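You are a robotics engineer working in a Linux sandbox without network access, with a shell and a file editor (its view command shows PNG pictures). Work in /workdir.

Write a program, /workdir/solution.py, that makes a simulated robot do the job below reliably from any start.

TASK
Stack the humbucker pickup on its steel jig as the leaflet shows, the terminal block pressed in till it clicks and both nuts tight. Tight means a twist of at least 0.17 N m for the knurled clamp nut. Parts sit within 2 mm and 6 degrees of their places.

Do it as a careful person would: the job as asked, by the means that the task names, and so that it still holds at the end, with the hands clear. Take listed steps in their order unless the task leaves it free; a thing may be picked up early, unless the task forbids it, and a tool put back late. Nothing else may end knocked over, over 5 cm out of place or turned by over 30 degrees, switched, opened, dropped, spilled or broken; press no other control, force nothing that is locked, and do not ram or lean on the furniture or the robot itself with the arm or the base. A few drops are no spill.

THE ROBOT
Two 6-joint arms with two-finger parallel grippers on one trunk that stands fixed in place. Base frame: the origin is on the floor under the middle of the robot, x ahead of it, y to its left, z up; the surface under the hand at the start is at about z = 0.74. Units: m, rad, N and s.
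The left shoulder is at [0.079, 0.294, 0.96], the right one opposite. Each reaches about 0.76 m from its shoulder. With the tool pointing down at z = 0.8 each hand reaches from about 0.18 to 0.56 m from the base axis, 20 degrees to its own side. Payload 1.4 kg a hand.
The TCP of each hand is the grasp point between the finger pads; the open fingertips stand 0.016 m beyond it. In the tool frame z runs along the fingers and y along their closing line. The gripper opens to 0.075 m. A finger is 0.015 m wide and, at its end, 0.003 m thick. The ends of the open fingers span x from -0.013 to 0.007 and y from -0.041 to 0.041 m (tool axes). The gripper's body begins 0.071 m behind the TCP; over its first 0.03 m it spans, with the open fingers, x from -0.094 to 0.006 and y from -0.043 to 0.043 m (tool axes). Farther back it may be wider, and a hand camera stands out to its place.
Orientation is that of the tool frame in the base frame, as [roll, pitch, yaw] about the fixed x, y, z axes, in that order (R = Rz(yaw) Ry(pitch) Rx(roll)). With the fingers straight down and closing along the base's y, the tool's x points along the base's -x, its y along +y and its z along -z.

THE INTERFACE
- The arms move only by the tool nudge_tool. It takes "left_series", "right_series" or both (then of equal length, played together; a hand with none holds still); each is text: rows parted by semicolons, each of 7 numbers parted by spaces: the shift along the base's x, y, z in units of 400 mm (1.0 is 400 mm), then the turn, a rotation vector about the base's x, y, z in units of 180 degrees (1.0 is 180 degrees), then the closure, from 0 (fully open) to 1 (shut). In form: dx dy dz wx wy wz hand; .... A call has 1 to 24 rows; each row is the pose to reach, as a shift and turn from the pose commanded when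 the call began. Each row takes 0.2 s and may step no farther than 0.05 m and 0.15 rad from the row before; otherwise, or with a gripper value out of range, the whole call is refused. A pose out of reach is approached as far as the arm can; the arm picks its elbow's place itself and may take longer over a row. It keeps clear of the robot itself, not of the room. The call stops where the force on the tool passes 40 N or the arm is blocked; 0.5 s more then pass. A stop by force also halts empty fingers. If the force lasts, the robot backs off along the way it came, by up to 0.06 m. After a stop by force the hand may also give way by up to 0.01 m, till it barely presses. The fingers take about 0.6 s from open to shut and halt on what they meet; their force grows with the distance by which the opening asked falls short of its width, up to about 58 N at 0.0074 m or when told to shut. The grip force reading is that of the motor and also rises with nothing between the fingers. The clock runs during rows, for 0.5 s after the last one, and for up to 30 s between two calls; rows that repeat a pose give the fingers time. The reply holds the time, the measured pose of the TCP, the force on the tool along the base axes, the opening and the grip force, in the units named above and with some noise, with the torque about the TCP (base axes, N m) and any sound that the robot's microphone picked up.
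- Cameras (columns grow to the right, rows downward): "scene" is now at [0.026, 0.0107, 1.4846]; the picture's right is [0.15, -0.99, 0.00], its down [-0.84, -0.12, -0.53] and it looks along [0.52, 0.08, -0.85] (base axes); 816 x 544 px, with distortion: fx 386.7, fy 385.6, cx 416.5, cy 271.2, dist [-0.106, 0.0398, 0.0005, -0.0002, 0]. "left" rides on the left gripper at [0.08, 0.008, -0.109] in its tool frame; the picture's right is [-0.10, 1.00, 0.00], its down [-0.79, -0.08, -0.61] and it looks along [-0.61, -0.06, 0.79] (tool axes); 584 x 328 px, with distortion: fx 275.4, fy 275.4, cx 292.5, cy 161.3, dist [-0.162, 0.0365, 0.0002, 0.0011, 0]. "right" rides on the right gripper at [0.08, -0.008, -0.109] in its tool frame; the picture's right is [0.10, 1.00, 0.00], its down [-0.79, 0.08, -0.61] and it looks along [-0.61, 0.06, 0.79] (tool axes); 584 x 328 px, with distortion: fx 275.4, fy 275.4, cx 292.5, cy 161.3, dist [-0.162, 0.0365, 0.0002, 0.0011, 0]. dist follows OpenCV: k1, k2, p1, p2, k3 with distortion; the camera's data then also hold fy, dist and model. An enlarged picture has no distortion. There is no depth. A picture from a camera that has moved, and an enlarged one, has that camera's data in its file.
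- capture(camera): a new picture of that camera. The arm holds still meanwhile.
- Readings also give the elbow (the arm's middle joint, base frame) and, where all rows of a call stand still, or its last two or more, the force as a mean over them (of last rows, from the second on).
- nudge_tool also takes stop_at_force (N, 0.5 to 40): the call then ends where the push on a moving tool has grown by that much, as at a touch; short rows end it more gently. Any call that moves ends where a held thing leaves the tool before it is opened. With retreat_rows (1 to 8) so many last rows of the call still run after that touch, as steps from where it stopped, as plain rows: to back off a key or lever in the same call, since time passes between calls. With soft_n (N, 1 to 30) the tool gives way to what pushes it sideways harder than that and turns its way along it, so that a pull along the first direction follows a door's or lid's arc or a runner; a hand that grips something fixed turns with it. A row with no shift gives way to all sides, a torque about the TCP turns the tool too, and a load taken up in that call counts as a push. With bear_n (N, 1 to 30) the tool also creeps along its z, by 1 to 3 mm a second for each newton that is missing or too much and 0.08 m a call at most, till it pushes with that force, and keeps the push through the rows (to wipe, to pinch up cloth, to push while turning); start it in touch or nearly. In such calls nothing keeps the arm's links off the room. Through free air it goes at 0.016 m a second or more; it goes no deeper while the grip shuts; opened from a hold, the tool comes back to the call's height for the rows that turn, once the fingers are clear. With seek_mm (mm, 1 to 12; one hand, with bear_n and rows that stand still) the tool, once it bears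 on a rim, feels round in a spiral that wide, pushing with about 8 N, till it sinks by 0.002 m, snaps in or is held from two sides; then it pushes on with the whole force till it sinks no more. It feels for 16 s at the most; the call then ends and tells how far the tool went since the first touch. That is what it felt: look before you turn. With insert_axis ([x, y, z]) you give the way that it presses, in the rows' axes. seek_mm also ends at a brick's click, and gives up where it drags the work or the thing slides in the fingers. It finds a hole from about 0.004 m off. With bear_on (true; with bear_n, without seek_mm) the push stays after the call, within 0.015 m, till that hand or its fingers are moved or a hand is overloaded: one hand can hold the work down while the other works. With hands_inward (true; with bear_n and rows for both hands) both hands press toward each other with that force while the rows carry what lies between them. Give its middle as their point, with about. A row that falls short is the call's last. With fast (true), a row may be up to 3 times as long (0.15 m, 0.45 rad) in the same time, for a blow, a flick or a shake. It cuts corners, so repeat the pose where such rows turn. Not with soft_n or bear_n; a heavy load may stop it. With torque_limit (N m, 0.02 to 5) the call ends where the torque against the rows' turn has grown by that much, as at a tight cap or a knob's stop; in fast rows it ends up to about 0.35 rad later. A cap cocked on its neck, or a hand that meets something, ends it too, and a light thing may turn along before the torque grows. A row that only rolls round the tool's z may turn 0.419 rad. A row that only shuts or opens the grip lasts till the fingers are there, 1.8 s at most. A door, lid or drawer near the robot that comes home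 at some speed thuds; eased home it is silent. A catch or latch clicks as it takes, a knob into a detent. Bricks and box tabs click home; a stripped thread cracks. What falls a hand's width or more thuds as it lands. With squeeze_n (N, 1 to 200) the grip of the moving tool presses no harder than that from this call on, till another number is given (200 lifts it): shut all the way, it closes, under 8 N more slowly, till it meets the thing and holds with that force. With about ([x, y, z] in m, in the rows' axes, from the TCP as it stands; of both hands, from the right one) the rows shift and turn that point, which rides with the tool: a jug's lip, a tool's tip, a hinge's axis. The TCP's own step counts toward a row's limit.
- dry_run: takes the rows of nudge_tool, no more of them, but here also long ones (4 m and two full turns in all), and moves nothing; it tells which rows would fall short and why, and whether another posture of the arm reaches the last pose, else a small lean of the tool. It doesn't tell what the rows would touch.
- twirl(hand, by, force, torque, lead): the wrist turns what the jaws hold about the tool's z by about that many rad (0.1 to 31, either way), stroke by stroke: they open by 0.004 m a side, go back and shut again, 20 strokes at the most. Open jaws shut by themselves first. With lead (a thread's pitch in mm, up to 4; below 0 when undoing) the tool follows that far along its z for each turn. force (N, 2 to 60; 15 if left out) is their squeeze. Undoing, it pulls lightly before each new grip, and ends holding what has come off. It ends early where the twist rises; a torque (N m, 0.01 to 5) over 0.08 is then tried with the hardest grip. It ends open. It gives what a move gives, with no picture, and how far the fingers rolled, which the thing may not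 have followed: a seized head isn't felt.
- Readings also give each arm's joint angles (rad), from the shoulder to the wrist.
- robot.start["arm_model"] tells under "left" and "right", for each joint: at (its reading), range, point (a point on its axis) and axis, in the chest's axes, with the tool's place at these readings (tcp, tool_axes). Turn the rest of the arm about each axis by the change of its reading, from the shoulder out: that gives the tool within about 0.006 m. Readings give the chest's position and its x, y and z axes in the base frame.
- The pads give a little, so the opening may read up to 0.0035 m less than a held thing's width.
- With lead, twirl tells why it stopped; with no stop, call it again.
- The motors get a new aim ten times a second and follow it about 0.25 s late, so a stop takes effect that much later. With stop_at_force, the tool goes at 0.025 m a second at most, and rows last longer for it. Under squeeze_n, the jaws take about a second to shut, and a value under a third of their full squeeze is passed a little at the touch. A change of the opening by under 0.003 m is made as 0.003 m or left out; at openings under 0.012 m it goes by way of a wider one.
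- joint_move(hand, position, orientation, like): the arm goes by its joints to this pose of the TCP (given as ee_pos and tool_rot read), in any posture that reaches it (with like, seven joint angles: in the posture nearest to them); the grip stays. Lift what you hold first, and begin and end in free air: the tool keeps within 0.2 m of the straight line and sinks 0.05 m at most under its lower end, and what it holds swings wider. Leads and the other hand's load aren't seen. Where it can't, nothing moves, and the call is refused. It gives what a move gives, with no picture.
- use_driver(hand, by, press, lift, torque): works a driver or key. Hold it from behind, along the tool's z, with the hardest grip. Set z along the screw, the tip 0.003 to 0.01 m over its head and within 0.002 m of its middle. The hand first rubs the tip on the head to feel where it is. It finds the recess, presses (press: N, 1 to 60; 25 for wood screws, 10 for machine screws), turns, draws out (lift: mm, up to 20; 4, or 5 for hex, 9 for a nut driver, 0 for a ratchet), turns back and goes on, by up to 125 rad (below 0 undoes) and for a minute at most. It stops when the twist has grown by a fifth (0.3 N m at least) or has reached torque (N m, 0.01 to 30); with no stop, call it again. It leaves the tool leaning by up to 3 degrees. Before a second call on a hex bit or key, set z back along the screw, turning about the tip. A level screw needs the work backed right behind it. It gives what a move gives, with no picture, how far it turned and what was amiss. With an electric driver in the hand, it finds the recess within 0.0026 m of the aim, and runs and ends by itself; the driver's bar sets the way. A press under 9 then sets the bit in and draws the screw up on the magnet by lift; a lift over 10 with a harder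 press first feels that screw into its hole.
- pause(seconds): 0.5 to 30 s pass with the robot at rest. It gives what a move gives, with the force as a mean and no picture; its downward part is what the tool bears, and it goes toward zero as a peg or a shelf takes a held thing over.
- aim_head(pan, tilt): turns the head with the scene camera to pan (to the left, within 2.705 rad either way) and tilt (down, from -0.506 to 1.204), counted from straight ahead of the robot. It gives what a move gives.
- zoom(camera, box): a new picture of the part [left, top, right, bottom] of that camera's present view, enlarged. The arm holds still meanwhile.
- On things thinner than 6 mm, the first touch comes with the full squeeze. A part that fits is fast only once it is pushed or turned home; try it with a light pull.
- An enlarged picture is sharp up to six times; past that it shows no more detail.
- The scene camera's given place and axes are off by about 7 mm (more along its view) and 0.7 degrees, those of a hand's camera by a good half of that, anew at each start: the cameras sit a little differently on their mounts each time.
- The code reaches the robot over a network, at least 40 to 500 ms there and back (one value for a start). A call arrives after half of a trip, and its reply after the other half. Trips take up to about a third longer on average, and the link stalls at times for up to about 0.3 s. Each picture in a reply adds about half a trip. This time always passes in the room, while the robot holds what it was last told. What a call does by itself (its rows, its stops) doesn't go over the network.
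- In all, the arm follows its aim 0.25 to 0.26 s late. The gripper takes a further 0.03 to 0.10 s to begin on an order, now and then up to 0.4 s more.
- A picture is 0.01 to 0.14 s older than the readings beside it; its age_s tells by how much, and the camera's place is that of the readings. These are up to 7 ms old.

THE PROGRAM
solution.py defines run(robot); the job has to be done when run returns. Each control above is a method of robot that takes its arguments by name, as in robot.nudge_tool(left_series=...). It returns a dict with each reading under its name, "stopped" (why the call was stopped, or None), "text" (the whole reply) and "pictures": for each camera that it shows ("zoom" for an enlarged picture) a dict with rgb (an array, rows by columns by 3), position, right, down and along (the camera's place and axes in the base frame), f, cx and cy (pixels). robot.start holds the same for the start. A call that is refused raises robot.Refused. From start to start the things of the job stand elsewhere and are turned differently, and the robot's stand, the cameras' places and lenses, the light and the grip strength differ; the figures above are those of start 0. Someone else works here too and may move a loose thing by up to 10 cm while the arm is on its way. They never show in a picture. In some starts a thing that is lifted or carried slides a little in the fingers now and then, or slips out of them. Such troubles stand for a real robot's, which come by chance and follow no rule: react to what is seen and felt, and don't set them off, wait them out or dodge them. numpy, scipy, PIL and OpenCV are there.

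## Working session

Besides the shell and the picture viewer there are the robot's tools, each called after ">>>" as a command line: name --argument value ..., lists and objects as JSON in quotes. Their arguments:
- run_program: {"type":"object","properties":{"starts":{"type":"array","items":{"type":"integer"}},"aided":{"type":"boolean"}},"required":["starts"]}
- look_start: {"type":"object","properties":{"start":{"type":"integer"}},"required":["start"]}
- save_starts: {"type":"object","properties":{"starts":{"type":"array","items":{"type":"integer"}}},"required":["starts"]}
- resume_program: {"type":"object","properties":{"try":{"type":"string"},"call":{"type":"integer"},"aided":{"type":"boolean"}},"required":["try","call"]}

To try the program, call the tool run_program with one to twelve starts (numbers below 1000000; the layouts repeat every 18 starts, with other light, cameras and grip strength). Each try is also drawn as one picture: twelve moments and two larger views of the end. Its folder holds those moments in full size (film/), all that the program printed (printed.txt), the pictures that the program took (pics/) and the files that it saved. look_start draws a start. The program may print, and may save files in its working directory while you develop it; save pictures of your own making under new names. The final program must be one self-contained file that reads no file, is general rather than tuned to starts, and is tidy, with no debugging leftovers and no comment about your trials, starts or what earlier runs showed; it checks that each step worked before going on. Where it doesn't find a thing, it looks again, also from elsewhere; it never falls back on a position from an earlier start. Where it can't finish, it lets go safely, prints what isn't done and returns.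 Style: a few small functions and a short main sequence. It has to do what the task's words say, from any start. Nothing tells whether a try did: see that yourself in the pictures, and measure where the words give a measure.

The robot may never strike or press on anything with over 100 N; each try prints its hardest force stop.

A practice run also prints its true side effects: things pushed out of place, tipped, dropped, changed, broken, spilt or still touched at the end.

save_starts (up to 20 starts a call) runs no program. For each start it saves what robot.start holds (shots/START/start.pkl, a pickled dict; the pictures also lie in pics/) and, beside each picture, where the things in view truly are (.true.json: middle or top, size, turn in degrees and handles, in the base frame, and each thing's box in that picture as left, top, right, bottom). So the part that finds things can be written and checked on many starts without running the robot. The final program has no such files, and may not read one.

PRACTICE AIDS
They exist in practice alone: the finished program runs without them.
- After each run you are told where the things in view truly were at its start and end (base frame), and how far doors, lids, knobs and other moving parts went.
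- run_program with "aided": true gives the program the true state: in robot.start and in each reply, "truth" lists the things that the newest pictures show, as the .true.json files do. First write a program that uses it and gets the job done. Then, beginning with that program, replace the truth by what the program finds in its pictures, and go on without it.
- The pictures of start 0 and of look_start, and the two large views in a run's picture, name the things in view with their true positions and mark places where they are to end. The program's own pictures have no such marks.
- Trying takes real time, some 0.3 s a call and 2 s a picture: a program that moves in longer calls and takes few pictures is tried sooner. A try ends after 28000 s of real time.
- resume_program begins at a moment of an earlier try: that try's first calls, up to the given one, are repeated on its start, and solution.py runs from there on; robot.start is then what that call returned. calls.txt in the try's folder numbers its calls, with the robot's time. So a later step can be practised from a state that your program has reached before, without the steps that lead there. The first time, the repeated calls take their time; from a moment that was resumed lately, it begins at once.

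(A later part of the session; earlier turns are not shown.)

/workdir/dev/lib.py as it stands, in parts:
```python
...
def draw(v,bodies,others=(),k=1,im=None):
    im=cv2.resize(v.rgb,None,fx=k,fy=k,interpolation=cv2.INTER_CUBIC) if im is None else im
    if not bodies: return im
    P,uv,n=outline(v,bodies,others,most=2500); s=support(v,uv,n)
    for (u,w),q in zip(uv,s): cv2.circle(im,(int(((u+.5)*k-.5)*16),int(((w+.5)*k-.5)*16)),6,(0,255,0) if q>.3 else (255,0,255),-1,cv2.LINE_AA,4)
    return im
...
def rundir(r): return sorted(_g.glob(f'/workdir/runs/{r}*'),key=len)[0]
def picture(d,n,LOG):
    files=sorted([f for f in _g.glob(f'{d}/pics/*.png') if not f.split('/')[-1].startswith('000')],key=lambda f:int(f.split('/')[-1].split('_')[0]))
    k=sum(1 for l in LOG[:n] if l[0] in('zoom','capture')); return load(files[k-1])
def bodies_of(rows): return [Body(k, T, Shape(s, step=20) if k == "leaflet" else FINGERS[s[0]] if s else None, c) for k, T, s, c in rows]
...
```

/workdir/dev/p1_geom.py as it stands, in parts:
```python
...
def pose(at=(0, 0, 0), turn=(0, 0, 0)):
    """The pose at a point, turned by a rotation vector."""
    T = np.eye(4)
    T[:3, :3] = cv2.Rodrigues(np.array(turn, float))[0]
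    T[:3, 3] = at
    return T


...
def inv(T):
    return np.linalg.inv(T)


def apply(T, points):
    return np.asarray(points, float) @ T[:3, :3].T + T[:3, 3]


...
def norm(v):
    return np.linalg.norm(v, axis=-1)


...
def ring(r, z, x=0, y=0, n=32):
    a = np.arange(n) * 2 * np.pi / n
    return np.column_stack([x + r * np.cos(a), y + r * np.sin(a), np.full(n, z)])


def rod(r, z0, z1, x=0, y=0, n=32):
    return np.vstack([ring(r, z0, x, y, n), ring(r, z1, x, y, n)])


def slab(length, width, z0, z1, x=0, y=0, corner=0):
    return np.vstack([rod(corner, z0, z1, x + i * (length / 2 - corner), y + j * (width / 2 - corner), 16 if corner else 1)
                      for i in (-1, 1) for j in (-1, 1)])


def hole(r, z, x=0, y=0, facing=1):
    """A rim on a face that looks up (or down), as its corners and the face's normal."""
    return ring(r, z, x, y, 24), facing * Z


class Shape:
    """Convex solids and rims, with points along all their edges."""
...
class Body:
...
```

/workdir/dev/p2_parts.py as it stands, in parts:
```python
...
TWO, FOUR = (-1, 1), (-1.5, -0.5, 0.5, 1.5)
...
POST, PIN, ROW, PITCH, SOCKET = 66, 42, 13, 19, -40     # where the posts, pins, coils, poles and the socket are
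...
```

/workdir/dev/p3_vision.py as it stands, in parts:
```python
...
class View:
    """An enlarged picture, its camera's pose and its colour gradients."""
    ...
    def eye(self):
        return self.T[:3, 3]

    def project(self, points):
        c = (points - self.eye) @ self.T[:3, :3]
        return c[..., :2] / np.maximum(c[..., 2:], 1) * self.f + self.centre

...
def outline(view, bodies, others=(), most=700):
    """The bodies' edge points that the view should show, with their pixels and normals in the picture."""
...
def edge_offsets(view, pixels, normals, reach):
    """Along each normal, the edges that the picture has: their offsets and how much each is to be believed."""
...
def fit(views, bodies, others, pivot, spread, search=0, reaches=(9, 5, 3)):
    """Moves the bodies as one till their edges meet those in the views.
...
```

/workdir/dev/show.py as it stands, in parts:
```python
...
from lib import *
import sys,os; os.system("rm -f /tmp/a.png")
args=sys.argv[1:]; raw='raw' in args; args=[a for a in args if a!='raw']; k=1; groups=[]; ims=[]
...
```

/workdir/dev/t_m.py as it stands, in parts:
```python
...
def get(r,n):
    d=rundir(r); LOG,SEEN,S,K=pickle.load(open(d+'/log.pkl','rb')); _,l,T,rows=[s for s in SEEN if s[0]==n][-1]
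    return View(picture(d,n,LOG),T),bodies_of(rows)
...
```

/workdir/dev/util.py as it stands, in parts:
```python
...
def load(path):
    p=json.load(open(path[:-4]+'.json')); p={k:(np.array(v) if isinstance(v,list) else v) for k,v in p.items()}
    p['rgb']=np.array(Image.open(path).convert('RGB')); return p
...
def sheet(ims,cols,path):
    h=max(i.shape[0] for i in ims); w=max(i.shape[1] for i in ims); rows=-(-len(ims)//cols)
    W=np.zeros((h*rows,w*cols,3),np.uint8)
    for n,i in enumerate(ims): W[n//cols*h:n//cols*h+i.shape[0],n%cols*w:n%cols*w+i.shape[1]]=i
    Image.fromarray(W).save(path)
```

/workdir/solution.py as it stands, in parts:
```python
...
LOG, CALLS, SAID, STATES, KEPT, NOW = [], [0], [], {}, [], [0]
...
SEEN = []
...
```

View /tmp/a.png

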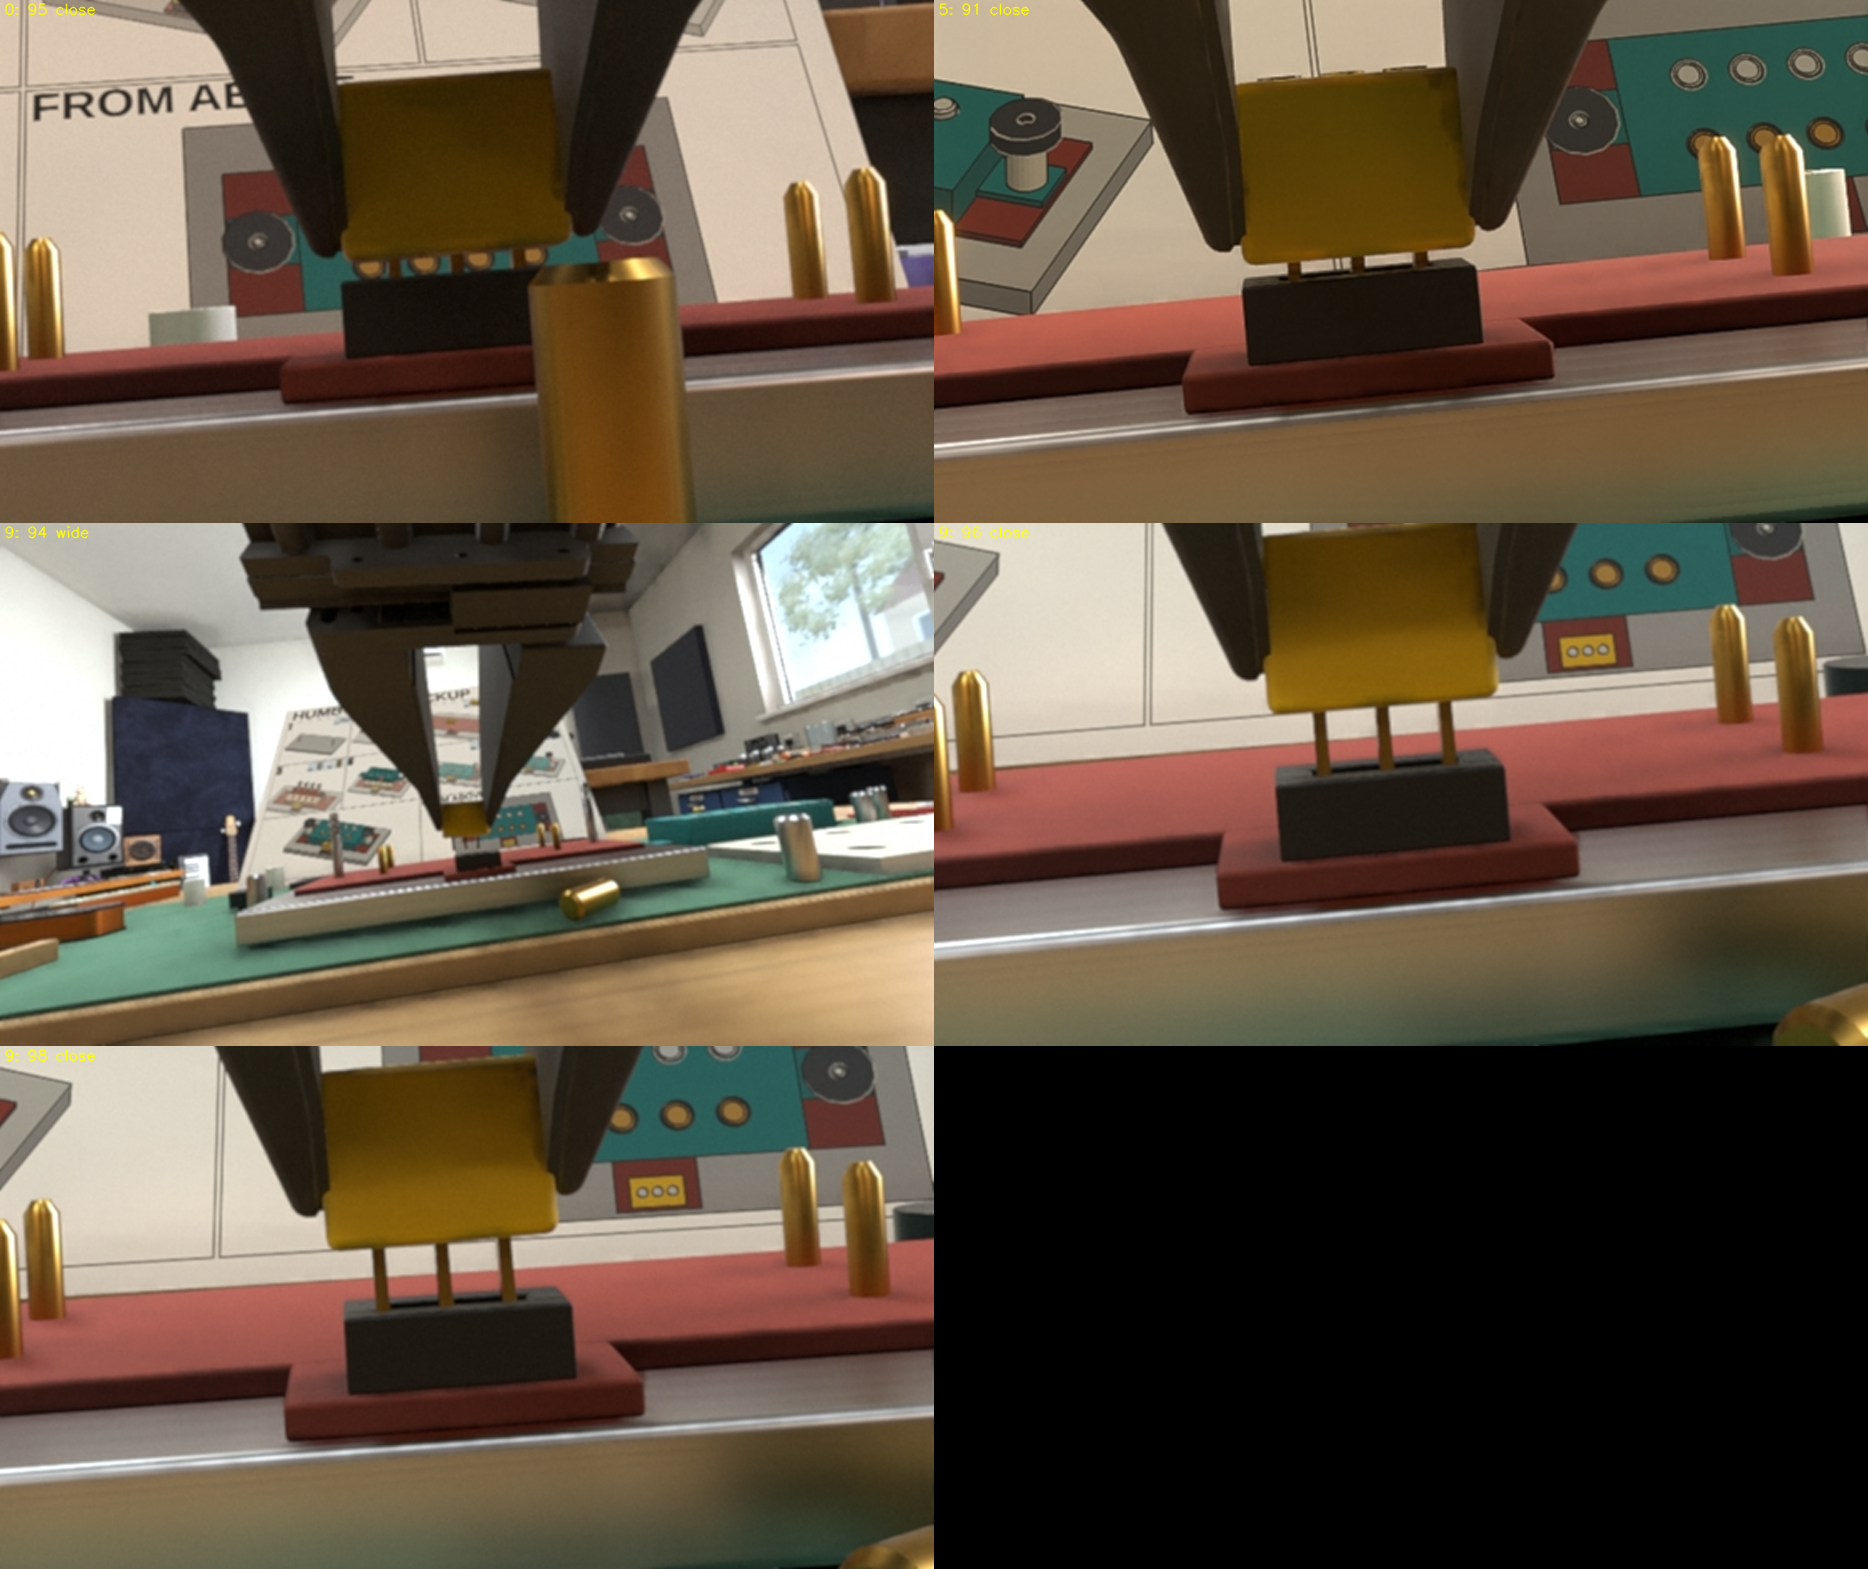

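```bash
cd /workdir/dev; export OMP_NUM_THREADS=1 OPENBLAS_NUM_THREADS=1; cat t_m.py
cat > bundle.py <<'E'
# bundle(params, build, views): ICP of edge points over model dimensions and camera poses
from lib import *
from scipy.spatial import cKDTree
def recorded(r,n):
    d=rundir(r); LOG,SEEN,_,_=pickle.load(open(d+'/log.pkl','rb'))
    _,l,T,rows=[s for s in SEEN if s[0]==n][-1]; return View(picture(d,n,LOG),T),bodies_of(rows)
def bundle(P,build,items,free,rounds=(9,6,4,3,3),sd=1.0):
    # items: [view, bodies]; build(P,bodies)->(fitted bodies, occluders)
    P=dict(P); P0=dict(P); nv=len(items); nf=len(free)
    for reach in rounds:
        H=np.zeros((nf+6*nv,)*2); g=np.zeros(len(H)); shares=[]
        for i,(v,B) in enumerate(items):
            bs,oc=build(P,B); pts,px,nr=outline(v,bs,oc,1500); o,b=edge_offsets(v,px,nr,reach)
            w=b*np.exp(-.5*(o/(.45*reach))**2); k=w.argmax(1); ix=np.arange(len(px)); r=o[ix,k]; w=w[ix,k]
            J=np.zeros((len(px),len(H))); piv=pose(pts.mean(0)); shares.append(round(float(((w>.3)&(abs(r)<1.5)).mean()),2))
            for j,name in enumerate(free):
                b2,_=build({**P,name:P[name]+.1},B); p2,x2,n2=outline(v,b2,[],6000); t=cKDTree(np.hstack([p2,3*abs(n2)])); _,m=t.query(np.hstack([pts,3*abs(nr)]))
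                s=((x2[m]-px)*n2[m]).sum(1)*np.sign((n2[m]*nr).sum(1))/.1; lim=1.5*v.f/norm(pts-v.eye); J[:,j]=np.where(abs(s)<lim,s,0)
            for j,d in enumerate(np.eye(6)*1e-3): J[:,nf+6*i+j]=((v.project(apply(piv@pose(d[:3],d[3:])@inv(piv),pts))-px)*nr).sum(1)*1e3
            H+=(J.T*w)@J/8; g+=(J.T*w)@r/8; v.piv=piv
        prior=np.r_[[sd**-2]*nf,np.tile([3.**-2]*3+[.02**-2]*3,nv)]; g[:nf]-=prior[:nf]*[P[n]-P0[n] for n in free]
        C=np.linalg.inv(H+np.diag(prior)); x=C@g
        for j,name in enumerate(free): P[name]+=x[j]
        for i,(v,B) in enumerate(items): d=x[nf+6*i:nf+6*i+6]; v.T=inv(v.piv@pose(d[:3],d[3:])@inv(v.piv))@v.T
    print(shares); print(' '.join(f'{n}={P[n]:.2f}({np.sqrt(C[j,j]):.2f})' for j,n in enumerate(free))); return P
def show(P,build,items,k=1,cols=3):
    import os; os.system('rm -f /tmp/a.png')
    sheet([np.ascontiguousarray(draw(v,*build(P,B),k=k)[::-1,::-1]) for v,B in items],cols,'/tmp/a.png')
E
cat > m20.py <<'E'
from bundle import *
from functools import lru_cache
P=dict(jl=179.4,jw=99.4,jh=13.6,pt=3,sw=18,sd=10.5,sh=9.6,sy=-40,tw=28,ty=-48,pin=16,pr=1.75,post=50,slw=12,sld=3)
def shapes(p):
    return {"jig": Shape([slab(p['jl'], p['jw'], 0, p['jh'])] + [np.vstack([rod(2.5, 11, p['post']-2, i * POST, n=16), ring(1.4, p['post'], i * POST, n=16)]) for i in TWO]),
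    "plate": Shape([slab(154, 58, 0, p['pt']), slab(p['tw'], -29-p['ty'], 0, p['pt'], 0, (p['ty']-29)/2), slab(p['sw'], p['sd'], p['pt'], p['sh'], 0, p['sy'])]
                   + [np.vstack([rod(p['pr'],2,p['pin']-1.6,i*PIN,j*ROW,16),ring(p['pr']-.9,p['pin'],i*PIN,j*ROW,16)]) for i in TWO for j in TWO],
                   [hole(3.25, p['pt'], i * POST) for i in TWO] + [(slab(p['slw'], p['sld'], p['sh'], p['sh'], 0, p['sy'])[[0, 2, 6, 4]], Z)])}
cache={}
def build(p,B):
    k=tuple(p.values()); S=cache[k]=cache.get(k) or shapes(p)
    jig=[b for b in B if b.kind=='jig'][0]; pl=[b for b in B if b.kind=='plate'][0]
    rel=inv(jig.T)@pl.T; rel[2,3]=14
    return [Body('jig',jig.T,S['jig']),Body('plate',jig.T@rel,S['plate'])]+[b for b in B if b.kind in('board','tray')],[b for b in B if b.kind not in('jig','plate','board','tray')]
items=[recorded(*a) for a in [('020_start9',94),('020_start9',96),('020_start9',98),('020_start5',91),('020_start5',86),('020_start0',90),('020_start0',57),('020_start5',56),('020_start9',57)]]
for v,B in items:
    bs,oc=build(P,B); m,s=fit([v],bs,oc,pose(bs[1].middle),[3]*3+[.01]*3,5); v.T=inv(m)@v.T
P=bundle(P,build,items,list(P)); show(P,build,items)
E
time python m20.py
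```

```text
from lib import *
def get(r,n):
    d=rundir(r); LOG,SEEN,S,K=pickle.load(open(d+'/log.pkl','rb')); _,l,T,rows=[s for s in SEEN if s[0]==n][-1]
    return View(picture(d,n,LOG),T),bodies_of(rows)
def crop(v,P,bodies,others,half=70,k=4):
    im=draw(v,bodies,others,k=k); u,w=(v.project(P)*k).astype(int); im=np.pad(im,((400,400),(400,400),(0,0)))
    return np.ascontiguousarray(im[w+400-half*3:w+400+half*3,u+400-half*4:u+400+half*4][::-1,::-1])
if __name__=='__main__':
  SH=Shape([slab(18,10,0,14)]+[rod(.6,-5,0,i*5,n=12) for i in (-1,0,1)],[hole(1.8,14,i*5) for i in (-1,0,1)],step=1)
  ims=[]
  for r,n,sh in (('017_start2',86,[7,-11,0]),('017_start0',77,[0,0,0]),('017_start0',53,[0,0,0]),('017_start2',67,[0,0,0])):
    v,B=get(r,n); b=[b for b in B if b.kind=='block'][0]; b.shape=SH; F=[f for f in B if f.kind=='finger']; b.T=pose(sh)@b.T
    for s in (8,2,0):
        M,share=fit([v],[b],F,pose(b.middle),[3,3,3,.01,.01,.1],s); b.T=M@b.T
    print(n,share,f1(b.middle)); ims.append(crop(v,b.middle,[b],F))
  sheet(ims,2,'/tmp/a.png')
  v,B=get('017_start2',84); bd=B[0]
  for px in [(420,63),(487,60),(487,70),(419,75)]:
    print(f1(apply(inv(bd.T),v.on_level(v.size-1-np.array(px),760))))Traceback (most recent call last):
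  File "/workdir/dev/m20.py", line 15, in <module>
    items=[recorded(*a) for a in [('020_start9',94),('020_start9',96),('020_start9',98),('020_start5',91),('020_start5',86),('020_start0',90),('020_start0',57),('020_start5',56),('020_start9',57)]]
           ~~~~~~~~^^^^
  File "/workdir/dev/bundle.py", line 6, in recorded
    _,l,T,rows=[s for s in SEEN if s[0]==n][-1]; return View(picture(d,n,LOG),T),bodies_of(rows)
               ~~~~~~~~~~~~~~~~~~~~~~~~~~~~^^^^
IndexError: list index out of range

real	0m0.732s
user	0m0.669s
sys	0m0.048s
```

View /tmp/a.png

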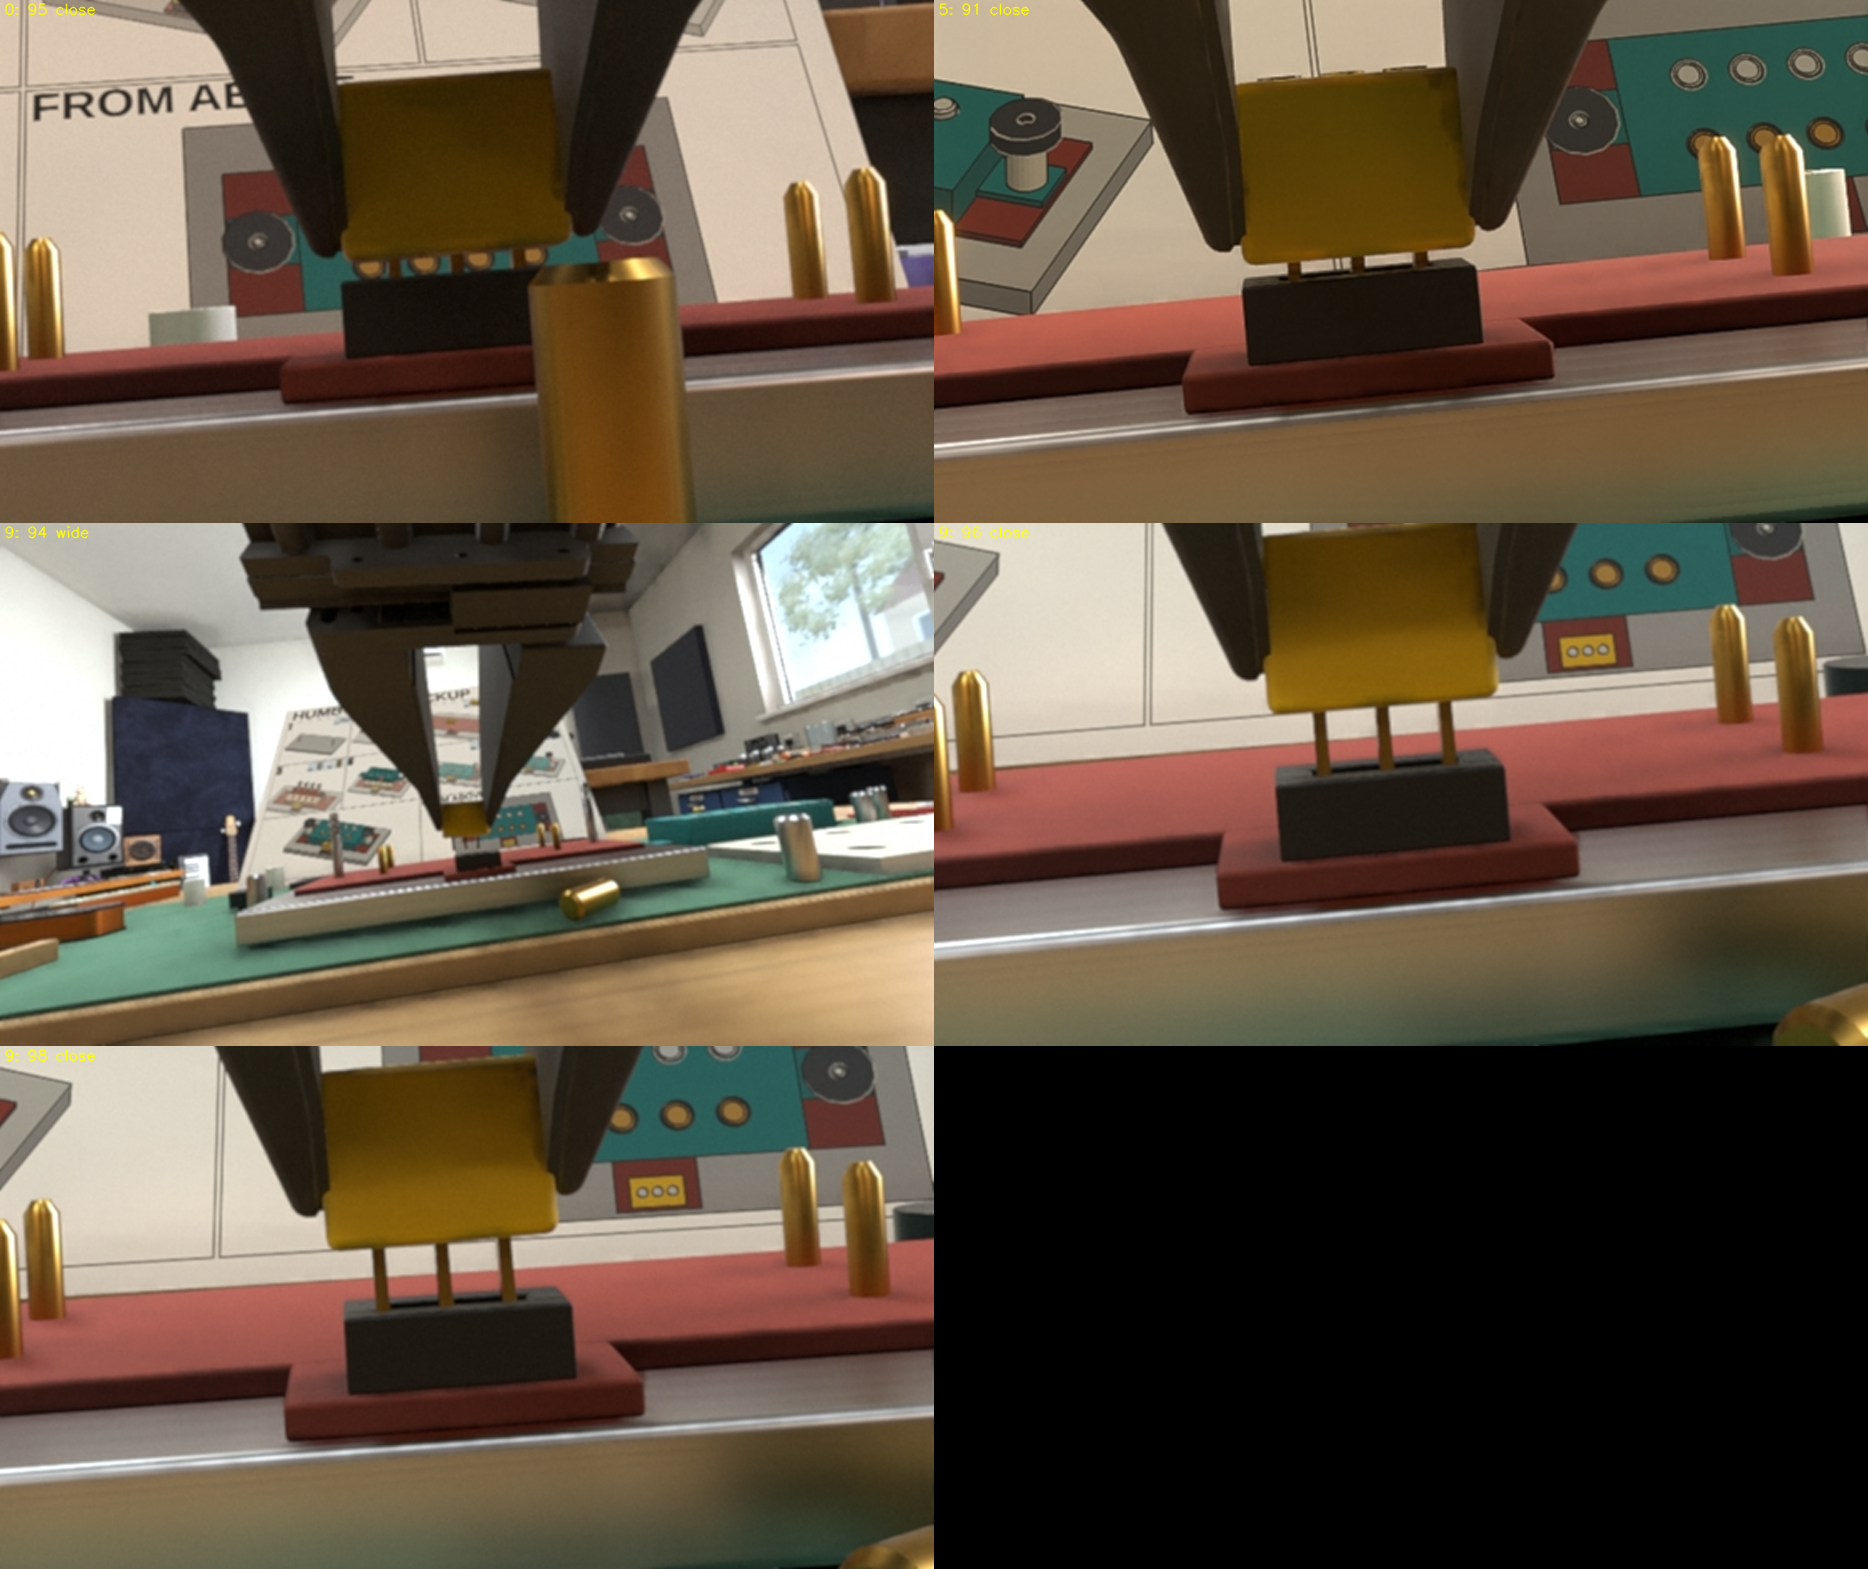

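```bash
cd /workdir/dev; export OMP_NUM_THREADS=1 OPENBLAS_NUM_THREADS=1; echo "import os as _o; _o.system('rm -f /tmp/a.png')" >> lib.py; grep -h "placed" ../runs/020*/said.txt; sed -i "s/('020_start0',57)/('020_start0',$(grep -m1 placed ../runs/020_start0/said.txt | cut -d' ' -f1))/" m20.py; time python m20.py
```

```text
59  placed 0.76 off [-0.1 -0.0 1.2][-0.3 0.7 -0.1]
173  placed 0.71 off [-0.1 0.0 2.1][0.3 3.3 0.0]
57  placed 0.85 off [0.0 0.2 0.0][1.0 -0.2 -0.1]
56  placed 0.80 off [-0.1 -0.0 1.6][-0.3 0.4 -0.2]
57  placed 0.88 off [-0.1 0.0 2.6][-0.2 0.8 0.2]
254  placed 0.50 off [-0.0 0.0 2.8][0.1 0.7 -0.0]
277  placed 0.41 off [0.0 -0.0 5.4][-0.4 -0.7 0.3]
[0.83, 0.77, 0.78, 0.9, 0.82, 0.84, 0.84, 0.85, 0.92]
jl=178.75(0.17) jw=100.09(0.17) jh=13.58(0.05) pt=2.73(0.04) sw=17.88(0.13) sd=9.84(0.30) sh=9.20(0.07) sy=-40.77(0.18) tw=27.81(0.12) ty=-48.33(0.18) pin=15.94(0.09) pr=1.70(0.04) post=50.56(0.30) slw=12.70(0.42) sld=3.68(0.42)
real	0m8.458s
user	0m8.361s
sys	0m0.100s
```

View /tmp/a.png

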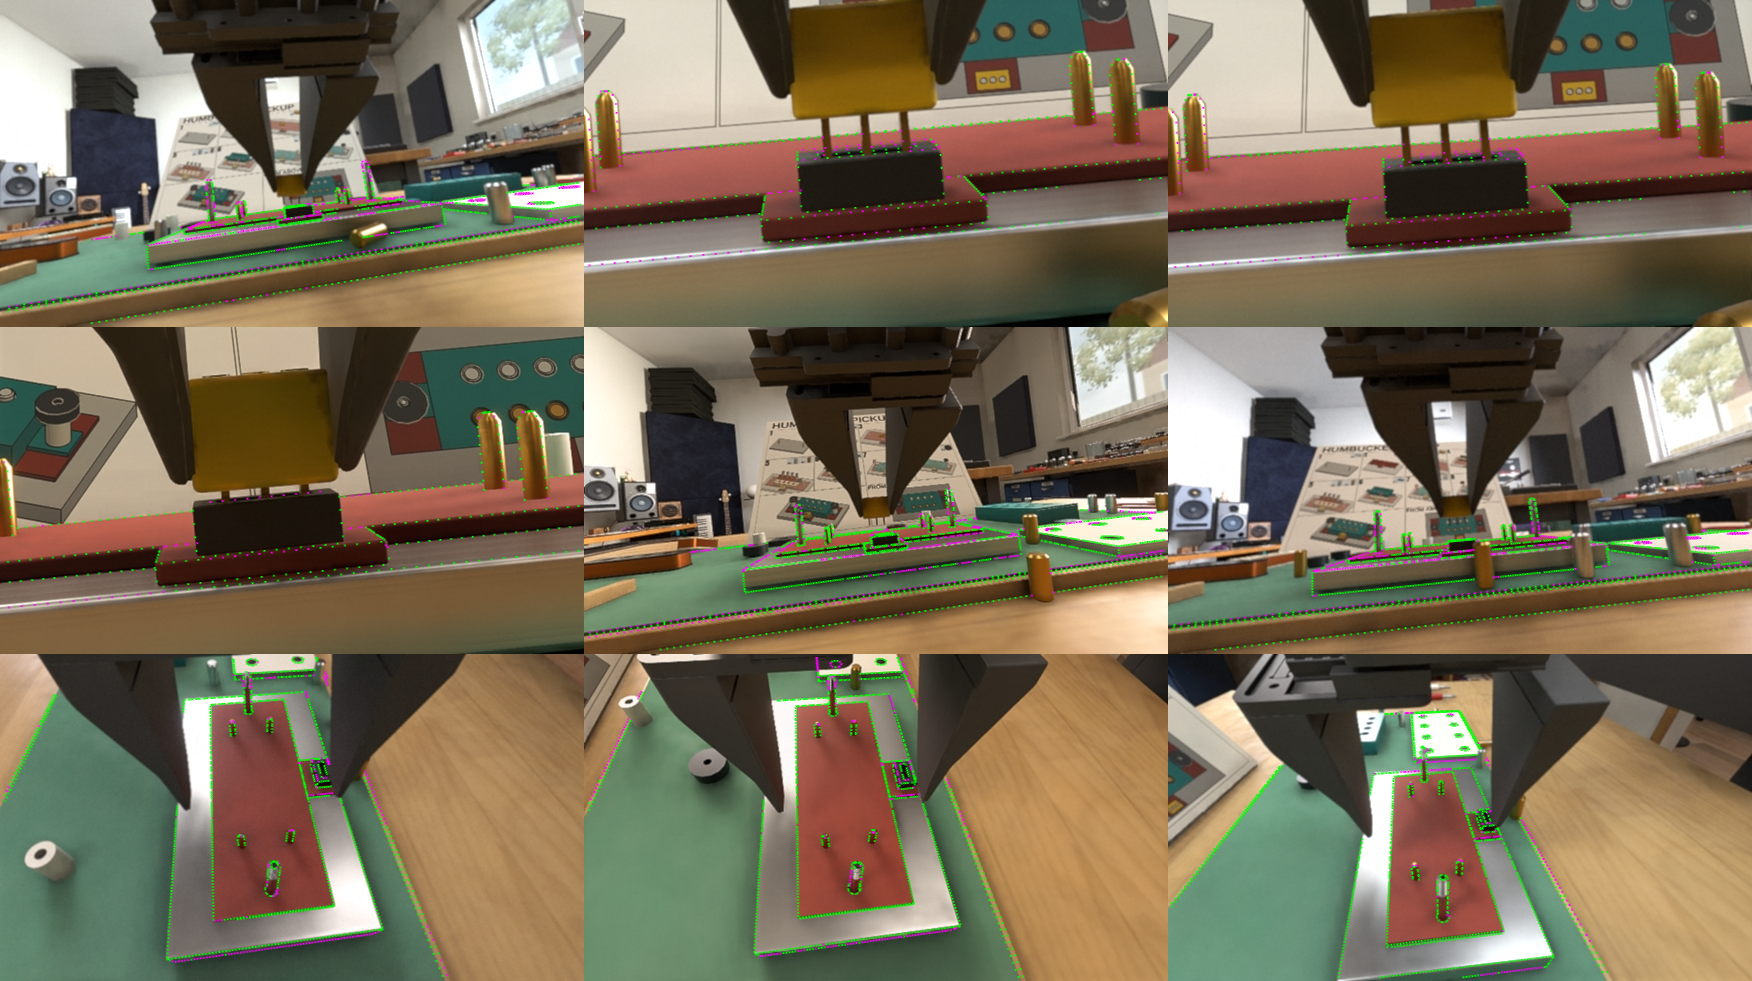

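```bash
cd /workdir/dev; export OMP_NUM_THREADS=1 OPENBLAS_NUM_THREADS=1; sed -n '/^173 3 coil/,$p' ../runs/020_start0/said.txt | cut -c1-150;  sed -n '/^254 3 coil/,/^277 TROUB/p' ../runs/020_start9/said.txt | cut -c1-150; grep -h "press\|heard" ../runs/020_start[029]/said.txt | cut -c1-120; python show.py 020_start9 254-277 020_start0 173
```

```text
173 3 coil cream at [606.3 297.2 759.0] left cost 4 tilt 30 skew 0 rest False
176  pick 0.83 0.85 part [-0.0 0.0 0.0][-0.0 -0.0 -0.0] err [0.0 2.0 3.6][-0.1 -1.9 0.6] miss [-4.0 -1.0 16.5][-0.2 -0.8 0.4]
178  pick 0.00 0.87 part [-0.5 0.4 0.1][0.0 -0.0 -0.0] err [0.0 2.0 3.6][-0.1 -1.9 0.6] miss [1.8 -0.6 1.4][0.0 -0.1 -0.2]
180  pick 0.00 0.85 part [0.2 -1.0 0.1][0.0 -0.0 -0.0] err [0.0 2.0 3.6][-0.1 -1.9 0.6] miss [1.2 0.5 1.4][0.1 -0.1 0.1]
181  closed 23.2 of 24 force 58.1 moved [0.6 0.1 0.9][0.1 -0.1 0.1]
185 TROUBLE the jig is not where it was
186   ! None ["left hand out of reach, approached as far as the arm can: row 3 (row 3: the arm can't take that pose from this posture; short by 0.009 
254 3 coil cream at [635.6 353.4 759.2] left cost 5 tilt 30 skew 0 rest False
259  pick 0.83 0.77 part [-0.0 -0.1 0.0][-0.4 0.0 0.0] err [0.7 3.5 -3.3][0.9 1.0 -1.1] miss [-1.6 -5.8 16.8][0.8 0.5 -0.5]
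261  pick 0.00 0.89 part [-0.7 -0.1 0.7][-0.1 0.3 -0.2] err [0.7 3.5 -3.3][0.9 1.0 -1.1] miss [1.3 -0.8 0.1][0.0 -0.4 0.0]
262  closed 23.2 of 24 force 56.3 moved [1.3 -0.3 -0.0][0.0 -0.4 0.0]
266   hold 0.73 [-0.1 -0.1 0.1][0.4 0.0 0.3] tries (0.0, 0, 1)
266  wide 0.57 0.37 stack [2.2 -0.5 -0.5][-1.8 -2.4 -0.4] err [9.6 12.0 -5.5][1.4 -0.1 -1.2] miss [-3.4 4.9 4.5][3.1 2.6 0.2]
268   close 0.38 [-0.1 -0.1 0.0] hold 0.79 [-0.1 -0.1 0.2][-0.1 0.8 0.3] err [9.8 12.1 -6.1][1.5 -0.0 -1.3]
268  hover miss [-0.2 2.2 3.4][0.4 0.9 0.4]
270   close 0.38 [-0.0 -0.0 0.0] hold 0.82 [0.1 0.0 0.0][0.0 -0.2 -0.0] err [9.2 12.2 -6.4][1.5 0.0 -1.3]
270  hover miss [-0.6 1.2 2.8][0.3 0.2 -0.1]
271  stir 3 miss [-1.2 3.1 -6.2][0.9 0.4 0.2]
272  lower to 0.0 miss [-1.5 6.2 -4.6][0.6 0.2 0.2]
277  placed 0.41 off [0.0 -0.0 5.4][-0.4 -0.7 0.3]
277 TROUBLE it stands too high
160  press 16 miss [-2.5 4.2 -4.0][0.3 0.2 0.0] F [1.9, -4.1, 0.4]
161  press 24 miss [-3.4 4.2 -4.9][0.4 0.3 0.0] F [-1.8, 1.8, 2.6]
162  press 32 miss [-4.3 3.4 -5.6][0.4 -0.2 0.0] F [-1.2, 3.7, 4.2]
163  press 40 miss [-3.3 4.2 -6.3][0.5 -0.1 0.0] F [-4.1, 4.3, 6.0]
164  press 48 miss [-3.5 3.8 -6.0][0.9 -0.2 0.2] F [-0.6, -0.1, 6.7]
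165  press 56 miss [-3.5 3.3 -6.8][0.9 -0.4 0.2] F [-2.8, 2.0, 8.3]
166  press 64 miss [-2.7 3.2 -6.7][1.5 -0.4 0.1] F [-2.9, -2.0, 9.7]
167  press 72 miss [-3.0 3.1 -7.5][1.5 -1.3 0.2] F [-3.9, 4.8, 11.3]
168  press 80 miss [-2.6 2.8 -7.5][2.0 -1.4 0.2] F [-4.3, 2.6, 11.6]
156  press 16 miss [-21.2 -8.3 -14.0][-1.2 3.1 0.4] F [0.8, 0.3, 1.7]
157  press 24 miss [-28.6 -10.5 -22.5][-2.0 4.4 0.6] F [-1.0, -1.3, 0.2]
158  press 32 miss [-36.2 -13.3 -30.3][-2.7 6.3 0.9] F [-1.7, -0.2, 1.9]
159  press 40 miss [-36.0 -14.3 -30.9][-2.6 6.0 1.0] F [-2.1, 0.2, 5.6]
160  press 48 miss [-36.4 -14.0 -31.3][-3.2 5.7 0.8] F [-5.3, -1.4, 13.2]
161  press 56 miss [-36.0 -13.5 -32.0][-3.2 5.2 1.0] F [-8.2, -0.9, 18.5]
162  press 64 miss [-35.2 -13.7 -32.9][-3.6 4.8 1.4] F [-12.7, -1.2, 27.5]
163  press 72 miss [-36.2 -14.3 -36.4][-4.0 5.2 1.5] F [-14.1, -2.0, 32.4]
164  press 80 miss [-27.3 -11.9 -27.4][-4.2 2.1 1.3] F [0.1, -0.5, 1.7]
241  press 16 miss [-19.9 -8.8 -17.1][-1.7 3.0 0.8] F [0.2, 0.4, 2.3]
242  press 24 miss [-26.2 -11.8 -25.1][-2.4 4.4 1.2] F [0.2, 0.7, -0.8]
243  press 32 miss [-30.1 -13.9 -29.6][-2.4 5.2 1.3] F [-2.6, -0.8, 2.2]
244  press 40 miss [-30.6 -12.8 -30.1][-2.5 5.0 1.6] F [-5.4, -1.6, 7.1]
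245  press 48 miss [-30.5 -13.0 -31.1][-2.4 4.8 1.8] F [-5.7, -2.0, 14.3]
246  press 56 miss [-30.7 -12.5 -31.7][-2.7 4.4 2.0] F [-6.6, -0.6, 15.1]
247  press 64 miss [-30.2 -12.0 -32.3][-2.5 4.0 1.8] F [-10.9, -1.4, 21.2]
248  press 72 miss [-30.0 -11.8 -33.7][-2.9 3.4 2.0] F [-12.5, -2.7, 26.0]
249  press 80 miss [-30.4 -12.3 -36.7][-3.0 3.4 2.1] F [-12.7, -2.3, 28.6]
8
```

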